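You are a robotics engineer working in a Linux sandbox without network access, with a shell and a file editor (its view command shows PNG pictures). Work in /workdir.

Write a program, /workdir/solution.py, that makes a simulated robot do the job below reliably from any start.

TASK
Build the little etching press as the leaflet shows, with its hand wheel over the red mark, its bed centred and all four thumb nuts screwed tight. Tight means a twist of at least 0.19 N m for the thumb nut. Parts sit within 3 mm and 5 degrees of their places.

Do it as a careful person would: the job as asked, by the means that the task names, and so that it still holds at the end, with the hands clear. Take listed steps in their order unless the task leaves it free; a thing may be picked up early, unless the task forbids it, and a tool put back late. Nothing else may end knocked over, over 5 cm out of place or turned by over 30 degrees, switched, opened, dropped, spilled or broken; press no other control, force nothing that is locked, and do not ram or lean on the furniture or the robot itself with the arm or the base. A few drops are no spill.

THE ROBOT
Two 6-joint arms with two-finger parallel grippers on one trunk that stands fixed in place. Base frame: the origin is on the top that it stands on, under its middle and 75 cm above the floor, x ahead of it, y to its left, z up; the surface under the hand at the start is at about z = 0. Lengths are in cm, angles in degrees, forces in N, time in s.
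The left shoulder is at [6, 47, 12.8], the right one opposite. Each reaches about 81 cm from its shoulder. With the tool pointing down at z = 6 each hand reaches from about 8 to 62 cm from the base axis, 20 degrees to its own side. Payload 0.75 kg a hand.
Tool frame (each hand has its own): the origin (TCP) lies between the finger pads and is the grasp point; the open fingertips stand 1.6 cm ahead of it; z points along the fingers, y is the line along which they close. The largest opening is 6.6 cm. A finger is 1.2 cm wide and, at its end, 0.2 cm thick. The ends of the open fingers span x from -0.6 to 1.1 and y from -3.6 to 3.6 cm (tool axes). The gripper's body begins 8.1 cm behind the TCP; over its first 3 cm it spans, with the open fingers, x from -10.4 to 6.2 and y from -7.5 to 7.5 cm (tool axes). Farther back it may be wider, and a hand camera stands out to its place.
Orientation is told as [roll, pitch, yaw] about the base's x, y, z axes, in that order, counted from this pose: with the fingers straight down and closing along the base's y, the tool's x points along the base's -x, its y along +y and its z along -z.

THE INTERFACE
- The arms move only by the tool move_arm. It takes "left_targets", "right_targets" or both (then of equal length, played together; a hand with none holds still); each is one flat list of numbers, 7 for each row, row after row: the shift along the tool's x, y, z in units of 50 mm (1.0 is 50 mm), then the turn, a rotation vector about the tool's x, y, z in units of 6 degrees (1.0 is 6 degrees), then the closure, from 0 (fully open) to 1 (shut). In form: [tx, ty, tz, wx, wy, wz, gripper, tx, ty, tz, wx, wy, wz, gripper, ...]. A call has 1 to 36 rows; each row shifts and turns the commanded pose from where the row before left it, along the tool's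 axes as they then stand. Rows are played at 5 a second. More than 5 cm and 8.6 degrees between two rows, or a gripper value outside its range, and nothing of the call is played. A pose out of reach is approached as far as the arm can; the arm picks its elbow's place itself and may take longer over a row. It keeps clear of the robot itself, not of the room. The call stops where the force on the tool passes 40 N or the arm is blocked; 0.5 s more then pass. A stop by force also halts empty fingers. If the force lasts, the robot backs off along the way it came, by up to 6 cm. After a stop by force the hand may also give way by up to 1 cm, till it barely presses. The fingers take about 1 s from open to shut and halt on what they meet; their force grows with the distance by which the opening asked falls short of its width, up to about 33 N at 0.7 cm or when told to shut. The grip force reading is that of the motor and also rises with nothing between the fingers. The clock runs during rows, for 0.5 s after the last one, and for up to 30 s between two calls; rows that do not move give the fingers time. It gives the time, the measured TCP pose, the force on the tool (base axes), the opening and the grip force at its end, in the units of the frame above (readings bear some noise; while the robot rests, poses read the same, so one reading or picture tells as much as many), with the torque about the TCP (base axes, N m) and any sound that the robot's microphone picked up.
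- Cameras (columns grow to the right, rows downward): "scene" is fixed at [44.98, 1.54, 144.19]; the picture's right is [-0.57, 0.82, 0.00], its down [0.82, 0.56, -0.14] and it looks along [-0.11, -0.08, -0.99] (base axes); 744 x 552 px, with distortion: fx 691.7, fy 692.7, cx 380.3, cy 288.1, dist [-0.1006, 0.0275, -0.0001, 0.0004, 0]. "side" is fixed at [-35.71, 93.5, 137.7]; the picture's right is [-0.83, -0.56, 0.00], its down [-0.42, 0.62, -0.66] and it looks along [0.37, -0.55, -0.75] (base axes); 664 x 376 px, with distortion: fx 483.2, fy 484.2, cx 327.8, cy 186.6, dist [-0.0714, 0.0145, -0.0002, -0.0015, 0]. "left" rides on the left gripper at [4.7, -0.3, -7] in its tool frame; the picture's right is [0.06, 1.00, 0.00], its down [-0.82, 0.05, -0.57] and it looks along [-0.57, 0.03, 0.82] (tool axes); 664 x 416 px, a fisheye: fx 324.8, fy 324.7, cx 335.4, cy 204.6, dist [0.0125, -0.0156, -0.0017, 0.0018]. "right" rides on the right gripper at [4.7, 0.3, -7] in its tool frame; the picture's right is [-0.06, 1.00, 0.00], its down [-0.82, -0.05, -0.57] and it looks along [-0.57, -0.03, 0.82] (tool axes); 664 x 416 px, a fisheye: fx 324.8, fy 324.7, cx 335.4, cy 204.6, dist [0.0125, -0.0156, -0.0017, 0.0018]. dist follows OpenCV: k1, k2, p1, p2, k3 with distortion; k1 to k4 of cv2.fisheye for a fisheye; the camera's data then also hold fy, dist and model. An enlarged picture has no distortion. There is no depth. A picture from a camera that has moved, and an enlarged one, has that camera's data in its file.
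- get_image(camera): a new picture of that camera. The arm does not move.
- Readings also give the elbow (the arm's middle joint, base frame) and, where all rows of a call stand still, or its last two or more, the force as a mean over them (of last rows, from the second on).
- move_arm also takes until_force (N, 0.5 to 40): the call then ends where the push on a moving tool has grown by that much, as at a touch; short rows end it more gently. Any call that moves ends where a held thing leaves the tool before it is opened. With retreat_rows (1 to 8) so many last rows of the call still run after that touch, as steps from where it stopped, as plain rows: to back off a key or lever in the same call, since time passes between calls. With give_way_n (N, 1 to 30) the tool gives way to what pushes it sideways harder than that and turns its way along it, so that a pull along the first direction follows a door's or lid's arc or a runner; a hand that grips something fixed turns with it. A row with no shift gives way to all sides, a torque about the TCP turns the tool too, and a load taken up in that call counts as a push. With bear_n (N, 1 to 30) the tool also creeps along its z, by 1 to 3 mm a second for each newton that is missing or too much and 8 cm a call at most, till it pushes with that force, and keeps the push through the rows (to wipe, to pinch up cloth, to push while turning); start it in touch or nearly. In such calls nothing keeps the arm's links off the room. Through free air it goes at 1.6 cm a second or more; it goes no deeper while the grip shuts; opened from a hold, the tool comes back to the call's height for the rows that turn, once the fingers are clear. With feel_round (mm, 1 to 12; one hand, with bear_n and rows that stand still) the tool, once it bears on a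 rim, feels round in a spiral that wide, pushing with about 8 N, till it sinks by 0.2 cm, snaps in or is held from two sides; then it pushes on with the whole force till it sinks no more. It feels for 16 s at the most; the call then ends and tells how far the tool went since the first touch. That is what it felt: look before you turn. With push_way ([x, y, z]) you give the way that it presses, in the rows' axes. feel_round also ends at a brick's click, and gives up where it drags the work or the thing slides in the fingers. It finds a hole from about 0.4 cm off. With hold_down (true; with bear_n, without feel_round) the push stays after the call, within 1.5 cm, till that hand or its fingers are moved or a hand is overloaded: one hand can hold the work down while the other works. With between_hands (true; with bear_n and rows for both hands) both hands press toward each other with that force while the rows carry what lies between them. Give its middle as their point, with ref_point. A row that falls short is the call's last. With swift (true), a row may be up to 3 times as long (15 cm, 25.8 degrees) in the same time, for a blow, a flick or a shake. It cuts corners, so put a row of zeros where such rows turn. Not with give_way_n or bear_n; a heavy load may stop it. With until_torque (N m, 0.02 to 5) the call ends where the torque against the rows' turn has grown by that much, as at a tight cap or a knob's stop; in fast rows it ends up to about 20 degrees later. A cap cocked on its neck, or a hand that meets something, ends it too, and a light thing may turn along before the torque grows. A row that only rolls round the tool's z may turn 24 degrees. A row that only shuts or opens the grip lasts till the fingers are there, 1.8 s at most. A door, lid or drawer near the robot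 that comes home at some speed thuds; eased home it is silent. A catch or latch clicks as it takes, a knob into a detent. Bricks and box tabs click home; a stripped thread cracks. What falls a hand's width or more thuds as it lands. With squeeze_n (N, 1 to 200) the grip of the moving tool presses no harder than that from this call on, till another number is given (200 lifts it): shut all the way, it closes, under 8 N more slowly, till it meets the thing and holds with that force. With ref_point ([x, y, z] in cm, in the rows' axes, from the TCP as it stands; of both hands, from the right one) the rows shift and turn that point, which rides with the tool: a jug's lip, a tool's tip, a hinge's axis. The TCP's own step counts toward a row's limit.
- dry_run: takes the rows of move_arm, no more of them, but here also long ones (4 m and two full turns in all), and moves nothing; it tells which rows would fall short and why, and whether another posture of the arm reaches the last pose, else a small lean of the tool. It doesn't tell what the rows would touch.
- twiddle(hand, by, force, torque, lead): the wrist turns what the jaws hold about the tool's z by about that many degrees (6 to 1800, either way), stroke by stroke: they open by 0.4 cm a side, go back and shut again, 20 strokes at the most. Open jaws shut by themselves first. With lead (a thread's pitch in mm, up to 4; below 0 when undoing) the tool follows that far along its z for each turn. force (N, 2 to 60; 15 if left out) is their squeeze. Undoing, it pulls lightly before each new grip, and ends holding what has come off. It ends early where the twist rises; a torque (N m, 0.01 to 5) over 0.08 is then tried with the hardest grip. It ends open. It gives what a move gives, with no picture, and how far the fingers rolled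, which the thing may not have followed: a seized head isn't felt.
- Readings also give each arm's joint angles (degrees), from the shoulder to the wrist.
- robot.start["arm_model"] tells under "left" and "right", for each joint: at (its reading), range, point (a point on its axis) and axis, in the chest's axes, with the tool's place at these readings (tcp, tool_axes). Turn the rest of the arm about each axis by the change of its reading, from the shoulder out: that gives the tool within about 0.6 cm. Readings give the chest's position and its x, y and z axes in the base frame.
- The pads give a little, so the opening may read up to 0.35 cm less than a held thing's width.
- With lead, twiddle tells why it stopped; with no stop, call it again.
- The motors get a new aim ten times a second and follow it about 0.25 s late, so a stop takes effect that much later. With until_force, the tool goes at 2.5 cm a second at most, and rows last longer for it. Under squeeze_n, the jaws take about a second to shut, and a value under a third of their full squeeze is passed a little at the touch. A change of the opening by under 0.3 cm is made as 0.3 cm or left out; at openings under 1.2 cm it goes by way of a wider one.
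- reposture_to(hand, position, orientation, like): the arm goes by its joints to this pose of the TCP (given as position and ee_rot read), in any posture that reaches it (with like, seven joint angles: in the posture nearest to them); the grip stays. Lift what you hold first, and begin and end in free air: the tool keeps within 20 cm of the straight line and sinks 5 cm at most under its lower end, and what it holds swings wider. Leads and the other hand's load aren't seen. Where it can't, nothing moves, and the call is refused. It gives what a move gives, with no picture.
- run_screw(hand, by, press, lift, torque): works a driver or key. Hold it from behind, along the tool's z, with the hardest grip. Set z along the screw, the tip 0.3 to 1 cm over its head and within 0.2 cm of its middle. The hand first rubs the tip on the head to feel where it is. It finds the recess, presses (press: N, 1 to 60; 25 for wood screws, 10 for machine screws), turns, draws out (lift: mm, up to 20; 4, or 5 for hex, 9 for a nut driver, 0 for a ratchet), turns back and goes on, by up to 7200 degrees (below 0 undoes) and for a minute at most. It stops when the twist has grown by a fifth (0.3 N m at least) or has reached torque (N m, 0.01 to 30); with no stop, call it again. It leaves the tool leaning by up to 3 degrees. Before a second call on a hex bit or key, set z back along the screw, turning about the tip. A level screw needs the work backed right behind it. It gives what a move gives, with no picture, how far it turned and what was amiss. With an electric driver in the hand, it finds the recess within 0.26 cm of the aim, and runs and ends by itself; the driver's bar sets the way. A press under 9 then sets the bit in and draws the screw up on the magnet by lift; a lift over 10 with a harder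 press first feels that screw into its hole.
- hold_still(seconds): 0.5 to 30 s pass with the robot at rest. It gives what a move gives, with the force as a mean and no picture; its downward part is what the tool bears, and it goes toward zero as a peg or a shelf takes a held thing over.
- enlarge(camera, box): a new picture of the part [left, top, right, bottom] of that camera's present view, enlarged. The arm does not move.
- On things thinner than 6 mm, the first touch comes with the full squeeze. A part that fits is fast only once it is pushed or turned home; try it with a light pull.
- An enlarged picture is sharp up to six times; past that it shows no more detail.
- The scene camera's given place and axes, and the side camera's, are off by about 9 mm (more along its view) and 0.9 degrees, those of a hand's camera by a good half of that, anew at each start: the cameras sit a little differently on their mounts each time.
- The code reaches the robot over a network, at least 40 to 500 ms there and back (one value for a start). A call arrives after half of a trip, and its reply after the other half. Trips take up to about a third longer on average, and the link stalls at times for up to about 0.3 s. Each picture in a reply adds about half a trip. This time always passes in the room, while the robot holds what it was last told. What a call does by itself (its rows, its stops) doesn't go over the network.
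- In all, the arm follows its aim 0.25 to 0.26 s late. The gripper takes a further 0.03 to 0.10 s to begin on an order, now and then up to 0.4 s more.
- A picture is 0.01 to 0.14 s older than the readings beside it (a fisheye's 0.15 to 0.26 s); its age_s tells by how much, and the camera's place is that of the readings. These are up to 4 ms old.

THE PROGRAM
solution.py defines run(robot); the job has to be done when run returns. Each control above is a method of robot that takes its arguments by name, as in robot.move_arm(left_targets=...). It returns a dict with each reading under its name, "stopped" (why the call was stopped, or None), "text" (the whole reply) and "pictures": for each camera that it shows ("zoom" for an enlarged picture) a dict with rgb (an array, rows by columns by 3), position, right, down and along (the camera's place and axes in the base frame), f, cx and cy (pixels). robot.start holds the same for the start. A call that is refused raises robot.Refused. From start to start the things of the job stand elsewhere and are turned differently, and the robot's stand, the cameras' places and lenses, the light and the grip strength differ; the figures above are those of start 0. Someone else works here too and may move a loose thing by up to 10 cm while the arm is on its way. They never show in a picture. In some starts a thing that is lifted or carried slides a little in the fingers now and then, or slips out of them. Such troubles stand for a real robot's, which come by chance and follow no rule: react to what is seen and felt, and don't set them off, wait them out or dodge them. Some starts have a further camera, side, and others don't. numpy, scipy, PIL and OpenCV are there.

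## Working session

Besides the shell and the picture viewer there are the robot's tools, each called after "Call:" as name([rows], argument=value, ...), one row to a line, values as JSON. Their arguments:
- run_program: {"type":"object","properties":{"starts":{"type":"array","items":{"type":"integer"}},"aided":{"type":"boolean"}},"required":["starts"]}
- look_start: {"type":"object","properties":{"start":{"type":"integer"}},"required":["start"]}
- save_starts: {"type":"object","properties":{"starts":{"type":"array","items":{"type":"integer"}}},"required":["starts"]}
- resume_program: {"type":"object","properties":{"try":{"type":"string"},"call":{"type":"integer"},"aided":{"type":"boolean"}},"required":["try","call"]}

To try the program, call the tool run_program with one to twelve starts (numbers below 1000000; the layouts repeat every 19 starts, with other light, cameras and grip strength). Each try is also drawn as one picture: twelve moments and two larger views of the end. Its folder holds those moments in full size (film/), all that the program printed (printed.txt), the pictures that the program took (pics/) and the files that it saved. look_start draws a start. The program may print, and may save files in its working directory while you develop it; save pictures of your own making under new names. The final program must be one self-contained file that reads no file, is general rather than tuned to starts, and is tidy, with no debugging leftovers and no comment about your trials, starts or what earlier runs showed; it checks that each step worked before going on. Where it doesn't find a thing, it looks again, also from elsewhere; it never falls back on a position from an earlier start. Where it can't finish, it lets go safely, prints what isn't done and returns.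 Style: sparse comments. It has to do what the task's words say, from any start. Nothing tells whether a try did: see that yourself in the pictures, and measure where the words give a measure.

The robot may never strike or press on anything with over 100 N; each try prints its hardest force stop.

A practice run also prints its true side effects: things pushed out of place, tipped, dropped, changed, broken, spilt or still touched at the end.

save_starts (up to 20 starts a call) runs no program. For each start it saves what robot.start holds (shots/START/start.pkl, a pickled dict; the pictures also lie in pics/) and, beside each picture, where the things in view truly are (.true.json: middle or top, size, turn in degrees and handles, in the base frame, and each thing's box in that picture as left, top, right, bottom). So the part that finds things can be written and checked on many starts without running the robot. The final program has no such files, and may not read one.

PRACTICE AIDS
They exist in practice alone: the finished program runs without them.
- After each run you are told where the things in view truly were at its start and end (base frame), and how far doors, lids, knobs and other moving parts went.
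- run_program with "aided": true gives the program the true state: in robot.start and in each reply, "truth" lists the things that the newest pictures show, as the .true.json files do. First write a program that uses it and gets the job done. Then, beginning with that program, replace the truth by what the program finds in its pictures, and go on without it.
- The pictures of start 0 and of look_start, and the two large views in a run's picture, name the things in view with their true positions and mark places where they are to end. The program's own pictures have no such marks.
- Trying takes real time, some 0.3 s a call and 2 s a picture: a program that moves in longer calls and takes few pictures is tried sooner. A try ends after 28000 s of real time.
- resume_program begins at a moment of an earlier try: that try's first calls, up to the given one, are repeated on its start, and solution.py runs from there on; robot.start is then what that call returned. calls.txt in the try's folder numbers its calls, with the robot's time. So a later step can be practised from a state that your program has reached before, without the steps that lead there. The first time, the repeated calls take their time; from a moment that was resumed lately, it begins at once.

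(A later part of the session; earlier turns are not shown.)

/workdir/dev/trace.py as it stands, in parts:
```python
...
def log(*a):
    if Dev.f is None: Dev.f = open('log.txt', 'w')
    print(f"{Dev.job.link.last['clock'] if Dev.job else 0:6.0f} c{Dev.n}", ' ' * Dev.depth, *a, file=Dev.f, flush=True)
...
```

```bash
cd /workdir
tail -25 runs/010_start0/log.txt; tail -5 runs/010_start0/printed.txt; echo; cut -c1-230 runs/010_start3/log.txt
```

```text
     9 c7   spot_base -> None
    13 c9   spot_base -> None
    17 c11   spot_base -> None
    22 c13   spot_base -> 0.71 n474
    29 c15   spot_base -> 0.71 n514
    32 c17   spot_base -> 0.69 n625
    36 c19   spot_base -> 0.72 n591
    41 c21   spot_base -> 0.73 n578
    48 c23   spot_base -> 0.72 n556
    55 c25   spot_base -> 0.65 n595
    55 c25  calibrate -> right 10 views x [-0.03  0.75 -0.6  -2.78  0.58  0.52 -0.   -0.   -0.01 -0.33 -0.32  0.41 -0.15 -0.55 -0.22  0.05  0.04  0.    0.   -0.01] B [33.46 -6.96  2.  ] yaw-1 tilt0.0
    86 c43  survey -> 19
    95 c46   spot_base -> 0.66 n656
    99 c48   spot_base -> 0.73 n520
   102 c50   spot_base -> 0.70 n667
   106 c52   spot_base -> 0.69 n581
   112 c54   spot_base -> 0.74 n538
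   116 c56   spot_base -> 0.66 n597
   120 c58   spot_base -> 0.71 n584
   120 c58  calibrate -> left 7 views x [-1.11  0.14 -0.12  0.91  1.42  0.4   1.92 -0.03  0.13  0.12  0.16 -0.43 -0.35 -0.29 -0.27  0.02  0.07  0.    0.    0.  ] B [33.46 -6.96  2.  ] yaw-1 tilt0.0

     9 c7   spot_base -> None
    14 c9   spot_base -> None
    17 c11   spot_base -> None
    22 c13   spot_base -> None
    29 c15   spot_base -> None
    33 c17   spot_base -> None
    38 c19   spot_base -> 0.70 n618
    46 c21   spot_base -> 0.67 n587
    53 c23   spot_base -> 0.67 n594
    58 c25   spot_base -> 0.67 n644
    61 c27   spot_base -> 0.63 n608
    68 c29   spot_base -> 0.70 n621
    71 c31   spot_base -> 0.65 n531
    71 c31  calibrate -> right 13 views x [-0.    0.22 -0.21  2.93 -0.01  1.99 -0.   -0.   -0.02  0.18 -0.21 -0.3  -0.12 -0.58 -0.19 -0.28 -0.05  0.01  0.04 -0.03] B [32.15 -0.73  2.  ] yaw1 tilt0.0
   109 c50  survey -> 22
   120 c53   spot_base -> 0.66 n653
   124 c55   spot_base -> 0.68 n511
   127 c57   spot_base -> 0.69 n636
   132 c59   spot_base -> 0.68 n578
   167 c61   spot_base -> 0.66 n552
   171 c63   spot_base -> 0.63 n575
   175 c65   spot_base -> 0.67 n576
   175 c65  calibrate -> left 7 views x [-0.12  0.27  0.19  2.18  0.56  2.06 -0.82  0.43  0.08 -0.16 -0.09 -0.13 -0.39 -0.53 -0.68 -0.28 -0.06  0.    0.    0.  ] B [32.15 -0.73  2.  ] yaw1 tilt0.0
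   208 c84  survey -> 16
   208 c84  find top roller next 0.19 | 0.55 [ 39.62 -29.14   3.64] yaw1 tilt1.0
   208 c84  find bed next 0.22 | 0.75 [ 36.21 -14.37   1.44] yaw-3 tilt1.7
   208 c84  find bearing block next 0.37 | 0.54 [29.71 25.35  1.91] yaw122 tilt0.3 | 0.52 [46.19 29.8   2.25] yaw67 tilt2.4 | 0.49 [19.41 21.61  1.83] yaw132 tilt8.5 | 0.45 [47.32 15.88  2.33] yaw63 tilt2.3
   208 c84  find bridge bar next 0.48 | 0.81 [26.88 42.58  0.91] yaw68 tilt5.8 | 0.75 [26.58 34.02  1.15] yaw168 tilt2.0
   208 c84  find thin roller next 0.00 | 0.61 [34.83 32.73  2.02] yaw1 tilt1.0 | 0.54 [40.8  32.83  1.77] yaw1 tilt1.1
   208 c84  find thumb nut next 0.00 | 0.78 [ 36.25 -48.43   0.8 ] yaw-0 tilt0.3 | 0.76 [ 27.43 -44.73   0.73] yaw0 tilt0.8 | 0.72 [ 33.48 -22.47   1.64] yaw0 tilt0.5 | 0.54 [ 27.36 -34.56   1.56] yaw-0 tilt1.4
   208 c84  find lower roller next 0.31 | 0.43 [37.77 18.6   0.92] yaw1 tilt0.3
   208 c84  find sleeve next 0.29 | 0.72 [ 47.65 -30.44   1.63] yaw-0 tilt1.9 | 0.69 [  6.75 -31.65   0.61] yaw-0 tilt1.1 | 0.58 [45.83  2.11  1.44] yaw0 tilt0.8 | 0.52 [ 20.88 -33.     0.71] yaw90 tilt86.8
   208 c84  fill ======== bearing block [ 0.  -5.   1.5]
   208 c84   __init__ -> plan 6.1 left (29.7,25.4,1.9) l0 e105 r0.00 o3.4 | left (14.0,0.0,1.5) l0 e67 r0.00 o2.7 | right (14.0,0.0,1.5) l0 e69 r0.00 o2.7 | right (32.2,-5.7,3.5) l0 e54 r0.10 o2.7
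   243 c88     fit bearing block 0.66 n276 d[ 0.78 -1.34 -0.11 -0.28  0.1   2.46] all 0.65 0.62 0.64 0.66 0.45 0.47 0.33 0.32 0.36 0.34 0.62 0.59
   243 c88   refind -> [29.82 25.22  2.19] yaw122 tilt0.3
   243 c88   __init__ -> plan 5.7 left (29.8,25.2,2.2) l0 e105 r0.00 o3.4 | left (14.0,0.0,1.5) l0 e67 r0.00 o2.7 | right (14.0,0.0,1.5) l0 e69 r0.00 o2.7 | right (32.2,-5.7,3.5) l0 e54 r0.10 o2.7
   243 c88   pick left (29.8,25.2,2.2) l0 e105 r0.00 o3.4
   249 c90    glide -> z5.82 miss [ 0.11  0.07 -0.04  0.19  0.1  -0.13] F[ 0.8 -0.8  0.4]
   250 c91    glide -> z2.99 miss [ 0.03  0.13  0.16  0.   -0.32  0.44] F[0.9 0.2 1.5]
   251 c92    glide -> z2.99 miss [-0.09  0.03 -0.04  0.16  0.55 -0.26] F[ 1.8 -2.2 -0.5]
   254 c94    glide -> z8.49 miss [ 0.07 -0.04  0.11 -0.03  0.17  0.31] F[ 0.8  0.  -3.3]
   254 c94   pick -> ok w1.76
   254 c94   __init__ -> plan 5.5 left (14.0,0.0,1.5) l1 e66 r0.00 o2.7 | right (14.0,0.0,1.5) l1 e70 r0.00 o2.7 | right (32.2,-5.7,3.5) l1 e53 r0.10 o2.7
   258 c97     fit bearing block 0.68 n263 d[-0.05  0.01 -0.37 -0.25 -3.55  0.23] all 0.68
   258 c97   inspect -> True held [0.52 0.01 1.25] w1.76
   258 c97   __init__ -> plan 5.7 left (14.0,0.0,1.5) l3 e65 r0.00 o2.7 | right (14.0,0.0,1.5) l0 e69 r0.00 o2.7 | right (32.2,-5.7,3.5) l0 e54 r0.10 o2.7
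   258 c97   put_down left (14.0,0.0,1.5) l3 e65 r0.00 o2.7
   260 c98    glide -> z3.63 miss [-0.04 -0.14 -0.1   0.18  0.18  0.08] F[ 0.2 -0.6  0. ]
   262 c99    glide -> z2.58 miss [-0.01  0.03 -0.1   0.08 -0.15  0.33] F[0.  0.9 4. ]
   264 c101    glide -> z7.73 miss [ 0.04 -0.02 -0.04  0.19  0.01 -0.29] F[ 0.   0.5 -1.8]
   264 c101   __init__ -> plan 2.1 right (14.0,-0.0,1.5) l0 e69 r0.00 o3.4 | right (32.2,-5.7,3.5) l0 e54 r0.10 o2.7
   274 c106     fit bearing block 0.69 n362 d[ 1.57  0.22 -0.24  2.22 -1.2  -0.07] all 0.68 0.67 0.69 0.69 0.53 0.48 0.34 0.35 0.34 0.35 0.66 0.67
   274 c106   refind -> [14.13 -0.1   1.26] yaw-0 tilt2.5
   274 c106   __init__ -> plan 1.7 right (14.1,-0.1,1.3) l3 e73 r0.00 o3.4 | right (32.2,-5.7,3.5) l0 e54 r0.10 o2.7
   274 c106   pick right (14.1,-0.1,1.3) l3 e73 r0.00 o3.4
   279 c108    glide -> z5.06 miss [-0.12 -0.01 -0.27 -0.1   0.09 -0.44] F[ 1.1  5.3 -0.2]
   281 c109    glide -> z2.07 miss [ 0.09  0.04  0.11 -0.04 -0.1   0.09] F[0.2 0.6 0.9]
   284 c111    glide -> z7.56 miss [ 0.13 -0.15  0.1   0.32 -0.06 -0.2 ] F[-1.  -0.5 -3.6]
   284 c111   pick -> ok w1.73
   284 c111   __init__ -> plan 1.1 right (32.2,-5.7,3.5) l0 e55 r0.10 o2.7
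   290 c114     fit bearing block 0.67 n239 d[ 0.08 -0.01  0.08  0.25 -0.81 -0.32] all 0.67
   290 c114   inspect -> True held [0.3  0.01 0.46] w1.73
   290 c114     fit base 0.77 n282 d[-0.02 -0.02 -0.02 -0.05  0.04  0.03] all 0.77
   290 c114   base_seen -> [-0.01 -0.01 -0.02 -0.05  0.04  0.03]
   290 c114   __init__ -> plan 0.8 right (32.2,-5.7,3.5) l1 e54 r0.10 o2.7
   290 c114   insert right (32.2,-5.7,3.5) l1 e54 r0.10 o2.7
   292 c115    glide -> z14.69 miss [ 0.09 -0.03  0.13 -0.03  0.08  0.16] F[0.3 0.1 0.6]
   293 c116    glide -> z14.69 miss [-0.06 -0.07  0.08  0.37 -0.19 -0.08] F[-2.6 -3.6 -2.3]
   295 c117    glide -> z13.34 miss [-0.03  0.1  -0.21 -0.14 -0.1  -0.05] F[ 2.7  5.8 -0.3]
   298 c118    glide -> z4.06 miss [ 0.03  0.04 -0.08 -0.05  0.17 -0.08] F[-0.7 -0.9  3.6]
   298 c118   insert -> in
   302 c120   glide -> z15.75 miss [ 0.14 -0.08  0.06  0.11  0.21  0.25] F[-1.2 -0.3 -2.3]
   303 c123      fit base 0.67 n640 d[-0.   -0.04 -0.01 -0.15  0.01  0.07] all 0.67
   303 c123    base_seen -> [ 0.   -0.02 -0.01 -0.15  0.01  0.07]
   303 c123     fit bearing block 0.71 n224 d[ 0.01 -0.05 -0.02 -0.13  0.1   0.03] all 0.71
   303 c123   check_seat -> SEATED [ 0.01 -0.05 -0.02]
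   303 c123  fill ======== bearing block [0.  5.  1.5]
   303 c123   __init__ -> plan 2.1 left (47.3,15.9,2.3) l2 e52 r0.00 o3.4 | left (32.1,4.3,3.5) l0 e46 r0.10 o2.7
   315 c128     fit bearing block 0.58 n274 d[ 0.05  0.04 -0.04  1.33  0.47  0.76] all 0.58 0.55 0.58 0.58 0.44 0.45 0.28 0.29 0.31 0.33 0.55 0.57
   315 c128   refind -> [47.38 15.92  2.29] yaw64 tilt1.0
   315 c128   __init__ -> plan 1.7 left (47.4,15.9,2.3) l1 e50 r0.00 o3.4 | left (32.1,4.3,3.5) l0 e46 r0.10 o2.7
   315 c128   pick left (47.4,15.9,2.3) l1 e50 r0.00 o3.4
   320 c130    glide -> z5.97 miss [-0.18 -0.17 -0.11  0.07  0.23  0.08] F[ 0.3 -0.8  1.6]
   320 c131    glide -> z5.97 miss [ 0.17 -0.26  0.38 -0.43 -0.18 -0.28] F[-1.3  0.7  0. ]
   321 c132    glide -> z5.97 miss [-0.17  0.12 -0.4   0.15  0.42  0.25] F[-4.1  4.3  0.6]
   322 c133    glide -> z5.97 miss [ 0.13 -0.01  0.34  0.01 -0.17 -0.08] F[ 1.6 -1.   1. ]
   324 c134    glide -> z3.09 miss [-0.2   0.06 -0.42  0.55  0.23  0.01] F[0.1 0.2 1.6]
   324 c135    glide -> z3.09 miss [ 0.01 -0.13  0.09 -0.1  -0.02 -0.05] F[ 0.8 -0.6  1.1]
   328 c137    glide -> z8.59 miss [ 0.13  0.07 -0.03 -0.25  0.08 -0.17] F[-0.3  0.3 -3.5]
   328 c137   pick -> ok w1.76
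   328 c137   __init__ -> plan 2.2 left (32.1,4.3,3.5) l0 e46 r0.10 o2.7
   337 c141     fit bearing block 0.63 n280 d[-0.04 -0.   -0.11  0.76  0.89 -0.16] all 0.63
   337 c141   inspect -> True held [0.43 0.   0.8 ] w1.76
   337 c141     fit base 0.69 n298 d[-0.02 -0.01  0.01  0.03  0.12  0.08] all 0.69
   337 c141   base_seen -> [-0.   -0.02  0.01  0.03  0.12  0.08]
   337 c141   __init__ -> plan 2.3 left (32.1,4.3,3.5) l1 e48 r0.60 o2.7
   337 c141   insert left (32.1,4.3,3.5) l1 e48 r0.60 o2.7
   338 c142    glide -> z15.03 miss [ 0.05  0.06 -0.08 -0.17 -0.14 -0.21] F[ 2.9 -5.1 -0.2]
   340 c143    glide -> z13.68 miss [-0.06  0.    0.03  0.2   0.36  0.22] F[ 2.5 -4.1 -0.3]
   343 c144    glide -> z4.90 miss [-0.14 -0.06  0.19 -0.29 -0.34 -0.57] F[-0.1 -0.1  0.2]
   343 c144   insert -> in
   347 c146   glide -> z16.07 miss [ 0.07 -0.05 -0.18  0.44  0.24 -0.51] F[-0.6  1.1 -1.2]
   348 c149      fit base 0.66 n525 d[-0.01 -0.03  0.02 -0.11  0.14  0.09] all 0.66
   348 c149    base_seen -> [ 0.01 -0.01  0.02 -0.11  0.14  0.09]
   348 c149     fit bearing block 0.74 n226 d[ 0.04 -0.01 -0.06  0.12 -0.35  0.91] all 0.74
   348 c149   check_seat -> SEATED [ 0.04 -0.01 -0.06]
   348 c149  fill ======== lower roller [0.  0.  2.3]
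   348 c149   __init__ -> plan 3.9 left (37.8,18.6,0.9) l9 e88 r0.47 o4.6 | left (32.1,-0.7,4.3) l9 e40 r0.10 o3.9
   360 c154     fit lower roller 0.58 n235 d[-0.05 -1.17  0.29 -1.08 -0.09 -6.7 ] all 0.42 0.42 0.58 0.49
   360 c154   refind -> [36.99 17.87  2.59] yaw1 tilt1.1
   360 c154   __init__ -> plan 1.1 left (37.0,17.9,2.6) l10 e87 r0.00 o4.6 | left (32.1,-0.7,4.3) l9 e40 r0.10 o3.9
   360 c154   pick left (37.0,17.9,2.6) l10 e87 r0.00 o4.6
   362 c156    glide -> z6.24 miss [-0.16 -0.06 -0.14 -0.29  0.05 -0.1 ] F[ 0.9 -0.3  1.8]
   363 c157    glide -> z6.24 miss [ 0.11  0.15 -0.18  0.6   0.16  0.81] F[ 3. -2. -1.]
   364 c158    glide -> z6.24 miss [-0.04 -0.07  0.1  -0.28 -0.03 -0.57] F[-2.8  1.5 -0.1]
   366 c159    glide -> z3.41 miss [-0.08  0.03 -0.03 -0.21 -0.   -0.14] F[ 1.  -0.9  2. ]
   369 c161    glide -> z8.91 miss [ 0.07 -0.17  0.18 -0.24  0.01 -0.31] F[ 1.   0.7 -3.5]
   369 c161   pick -> ok w2.92
   369 c161   __init__ -> plan 1.0 left (32.1,-0.7,4.3) l9 e40 r0.10 o3.9
   372 c164     fit lower roller 0.66 n196 d[-0.03 -0.11  0.01  1.03 -0.   -0.05] all 0.66
   372 c164   inspect -> True held [0.4  0.03 0.82] w2.92
   372 c164     fit base 0.58 n883 d[-0.09  0.08 -0.04  0.11  0.22  0.06] all 0.58
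   372 c164   base_seen -> [-0.05  0.06 -0.04  0.11  0.22  0.06]
   372 c164   __init__ -> plan 0.6 left (32.1,-0.7,4.3) l10 e42 r0.10 o3.9
   372 c164   insert left (32.1,-0.7,4.3) l10 e42 r0.10 o3.9
   374 c165    glide -> z7.56 miss [-0.05  0.49 -0.52  0.46  0.23  0.1 ] F[ 0.6 -0.9 -0.2]
   375 c166    glide -> z7.56 miss [-0.05  0.01  0.05 -0.12 -0.41  0.13] F[ 3.4 -4.8 -1.8]
   377 c167    glide -> z6.21 miss [-0.11 -0.06  0.04  0.37  0.18  0.24] F[ 0.5 -0.6  0.6]
   378 c168    glide -> z5.11 miss [-0.08 -0.05  0.06 -0.    0.07 -0.3 ] F[ 0.1 -0.1  2.3]
   378 c168   insert -> in
   382 c170   glide -> z16.02 miss [ 0.33  0.16 -0.05  0.23  0.3   0.07] F[-2.1  5.6 -1.5]
   383 c173      fit base 0.69 n989 d[-0.04  0.03 -0.01  0.04  0.09  0.1 ] all 0.69
   383 c173    base_seen -> [-0.03  0.02 -0.01  0.04  0.09  0.1 ]
   383 c173     fit lower roller 0.51 n220 d[-0.16  0.14 -0.06  0.01  0.    0.08] all 0.51
   383 c173   check_seat -> SEATED [-0.16  0.14 -0.06]
   388 c175  END 209.785725627
```

```bash
cd /workdir && ls -la runs/010_start0 runs/010_start3 | head -50; tail -4 runs/010_start0/calls.txt; cat runs/010_start0/printed.txt | head; free -m; nproc; cat /sys/fs/cgroup/memory.max /sys/fs/cgroup/memory.peak /sys/fs/cgroup/memory.events /sys/fs/cgroup/cpu.max 2>/dev/null; ls runs/010_start0/pics | tail -3
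```

```text
runs/010_start0:
total 1488
drwxr-xr-x  4 agent agent    4096 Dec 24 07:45 .
drwxr-xr-x 19 agent agent    4096 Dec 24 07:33 ..
-rw-r--r--  1 agent agent    1376 Jan  1  1970 calls.txt
drwxr-xr-x  2 agent agent    4096 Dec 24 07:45 film
-rw-r--r--  1 agent agent 1415212 Jan  1  1970 film.png
-rw-r--r--  1 agent agent    1018 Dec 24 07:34 log.txt
drwxr-xr-x  2 agent agent    4096 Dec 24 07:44 pics
-rw-r--r--  1 agent agent       0 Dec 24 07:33 printed.txt
-rw-r--r--  1 agent agent   78937 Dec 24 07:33 solution.py

runs/010_start3:
total 19516
drwxr-xr-x  4 agent agent    4096 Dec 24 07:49 .
drwxr-xr-x 19 agent agent    4096 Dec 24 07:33 ..
-rw-r--r--  1 agent agent    3561 Jan  1  1970 calls.txt
-rw-r--r--  1 agent agent   80293 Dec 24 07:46 chart0084.jpg
drwxr-xr-x  2 agent agent    4096 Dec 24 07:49 film
-rw-r--r--  1 agent agent 1371601 Jan  1  1970 film.png
-rw-r--r--  1 agent agent   10918 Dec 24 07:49 log.txt
drwxr-xr-x  2 agent agent    4096 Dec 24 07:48 pics
-rw-r--r--  1 agent agent       0 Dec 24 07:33 printed.txt
-rw-r--r--  1 agent agent   78937 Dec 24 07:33 solution.py
-rw-r--r--  1 agent agent  164252 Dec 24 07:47 v0088_refind.jpg
-rw-r--r--  1 agent agent  924541 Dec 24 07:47 v0088_refind.pkl
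-rw-r--r--  1 agent agent  156743 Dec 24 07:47 v0097_inspect.jpg
-rw-r--r--  1 agent agent  875744 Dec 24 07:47 v0097_inspect.pkl
-rw-r--r--  1 agent agent  147300 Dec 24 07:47 v0106_refind.jpg
-rw-r--r--  1 agent agent  767625 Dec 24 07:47 v0106_refind.pkl
-rw-r--r--  1 agent agent  151863 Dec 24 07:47 v0114_base_seen.jpg
-rw-r--r--  1 agent agent  837660 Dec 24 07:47 v0114_base_seen.pkl
-rw-r--r--  1 agent agent  154572 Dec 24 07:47 v0114_inspect.jpg
-rw-r--r--  1 agent agent  834469 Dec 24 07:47 v0114_inspect.pkl
-rw-r--r--  1 agent agent  160745 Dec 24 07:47 v0123_base_seen.jpg
-rw-r--r--  1 agent agent  838698 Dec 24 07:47 v0123_base_seen.pkl
-rw-r--r--  1 agent agent  150771 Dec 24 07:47 v0123_check_seat.jpg
-rw-r--r--  1 agent agent  838698 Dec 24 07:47 v0123_check_seat.pkl
-rw-r--r--  1 agent agent  165552 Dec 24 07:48 v0128_refind.jpg
-rw-r--r--  1 agent agent  935990 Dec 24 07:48 v0128_refind.pkl
-rw-r--r--  1 agent agent  169933 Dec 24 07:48 v0141_base_seen.jpg
-rw-r--r--  1 agent agent  945834 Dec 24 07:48 v0141_base_seen.pkl
-rw-r--r--  1 agent agent  171130 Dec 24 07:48 v0141_inspect.jpg
-rw-r--r--  1 agent agent  942643 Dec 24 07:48 v0141_inspect.pkl
-rw-r--r--  1 agent agent  166519 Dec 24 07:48 v0149_base_seen.jpg
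-rw-r--r--  1 agent agent  922561 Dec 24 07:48 v0149_base_seen.pkl
-rw-r--r--  1 agent agent  158367 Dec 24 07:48 v0149_check_seat.jpg
-rw-r--r--  1 agent agent  922561 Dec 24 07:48 v0149_check_seat.pkl
-rw-r--r--  1 agent agent  159569 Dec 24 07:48 v0154_refind.jpg
-rw-r--r--  1 agent agent  948500 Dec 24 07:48 v0154_refind.pkl
67 135.9 s move_arm
68 136.0 s get_image
69 171.2 s move_arm
70 171.6 s get_image
               total        used        free      shared  buff/cache   available
Mem:            3984         273        3810          13          50        3711
Swap:              0           0           0
2
086_left.png
089_left.json
089_left.png
```

```bash
cd /workdir && cat > dev/zm.py <<'E'
import sys, cv2, numpy as np
# zm.py out ncol scale files: montage of the enlarged halves of the trace pictures (prefix + for the whole)
ims = []
for f in sys.argv[4:]:
    im = cv2.imread(f.lstrip('+'))
    if not f.startswith('+') and im.shape[0] > 1000: im = im[416:]
    im = cv2.resize(im, None, fx=float(sys.argv[3]), fy=float(sys.argv[3]), interpolation=cv2.INTER_AREA)
    cv2.putText(im, '/'.join(f.split('/')[-2:])[4:-4], (4, 16), 0, .5, (0, 255, 255), 1); ims.append(im)
n = int(sys.argv[2]); H = max(i.shape[0] for i in ims); W = max(i.shape[1] for i in ims)
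ims = [cv2.copyMakeBorder(i, 0, H - i.shape[0], 0, W - i.shape[1], 0) for i in ims]
while len(ims) % n: ims.append(np.zeros_like(ims[0]))
cv2.imwrite(sys.argv[1], np.vstack([np.hstack(ims[i:i + n]) for i in range(0, len(ims), n)]))
E
R=runs/010_start3; python3 dev/zm.py pics/m.png 3 0.85 $R/v0106_refind.jpg $R/v0114_inspect.jpg $R/v0123_check_seat.jpg $R/v0154_refind.jpg $R/v0164_inspect.jpg $R/v0173_check_seat.jpg; ls $R/pics | head -20; cat $R/pics/$(ls $R/pics | grep json | head -1)
```

```text
000_left.json
000_left.png
000_right.json
000_right.png
000_scene.json
000_scene.png
000_side.json
000_side.png
008_right.json
008_right.png
011_right.json
011_right.png
013_right.json
013_right.png
016_right.json
016_right.png
019_right.json
019_right.png
021_right.json
021_right.png
{"position": [30.19, 4.6, 29.27], "right": [-0.0551, 0.9982, 0.0205], "down": [0.824, 0.0339, 0.5655], "along": [0.5638, 0.048, -0.8245], "f": 324.8, "cx": 335.4, "cy": 204.6, "fy": 324.7, "dist": [0.0125, -0.0156, -0.0017, 0.0018], "model": "fisheye", "age_s": 0.19}
```

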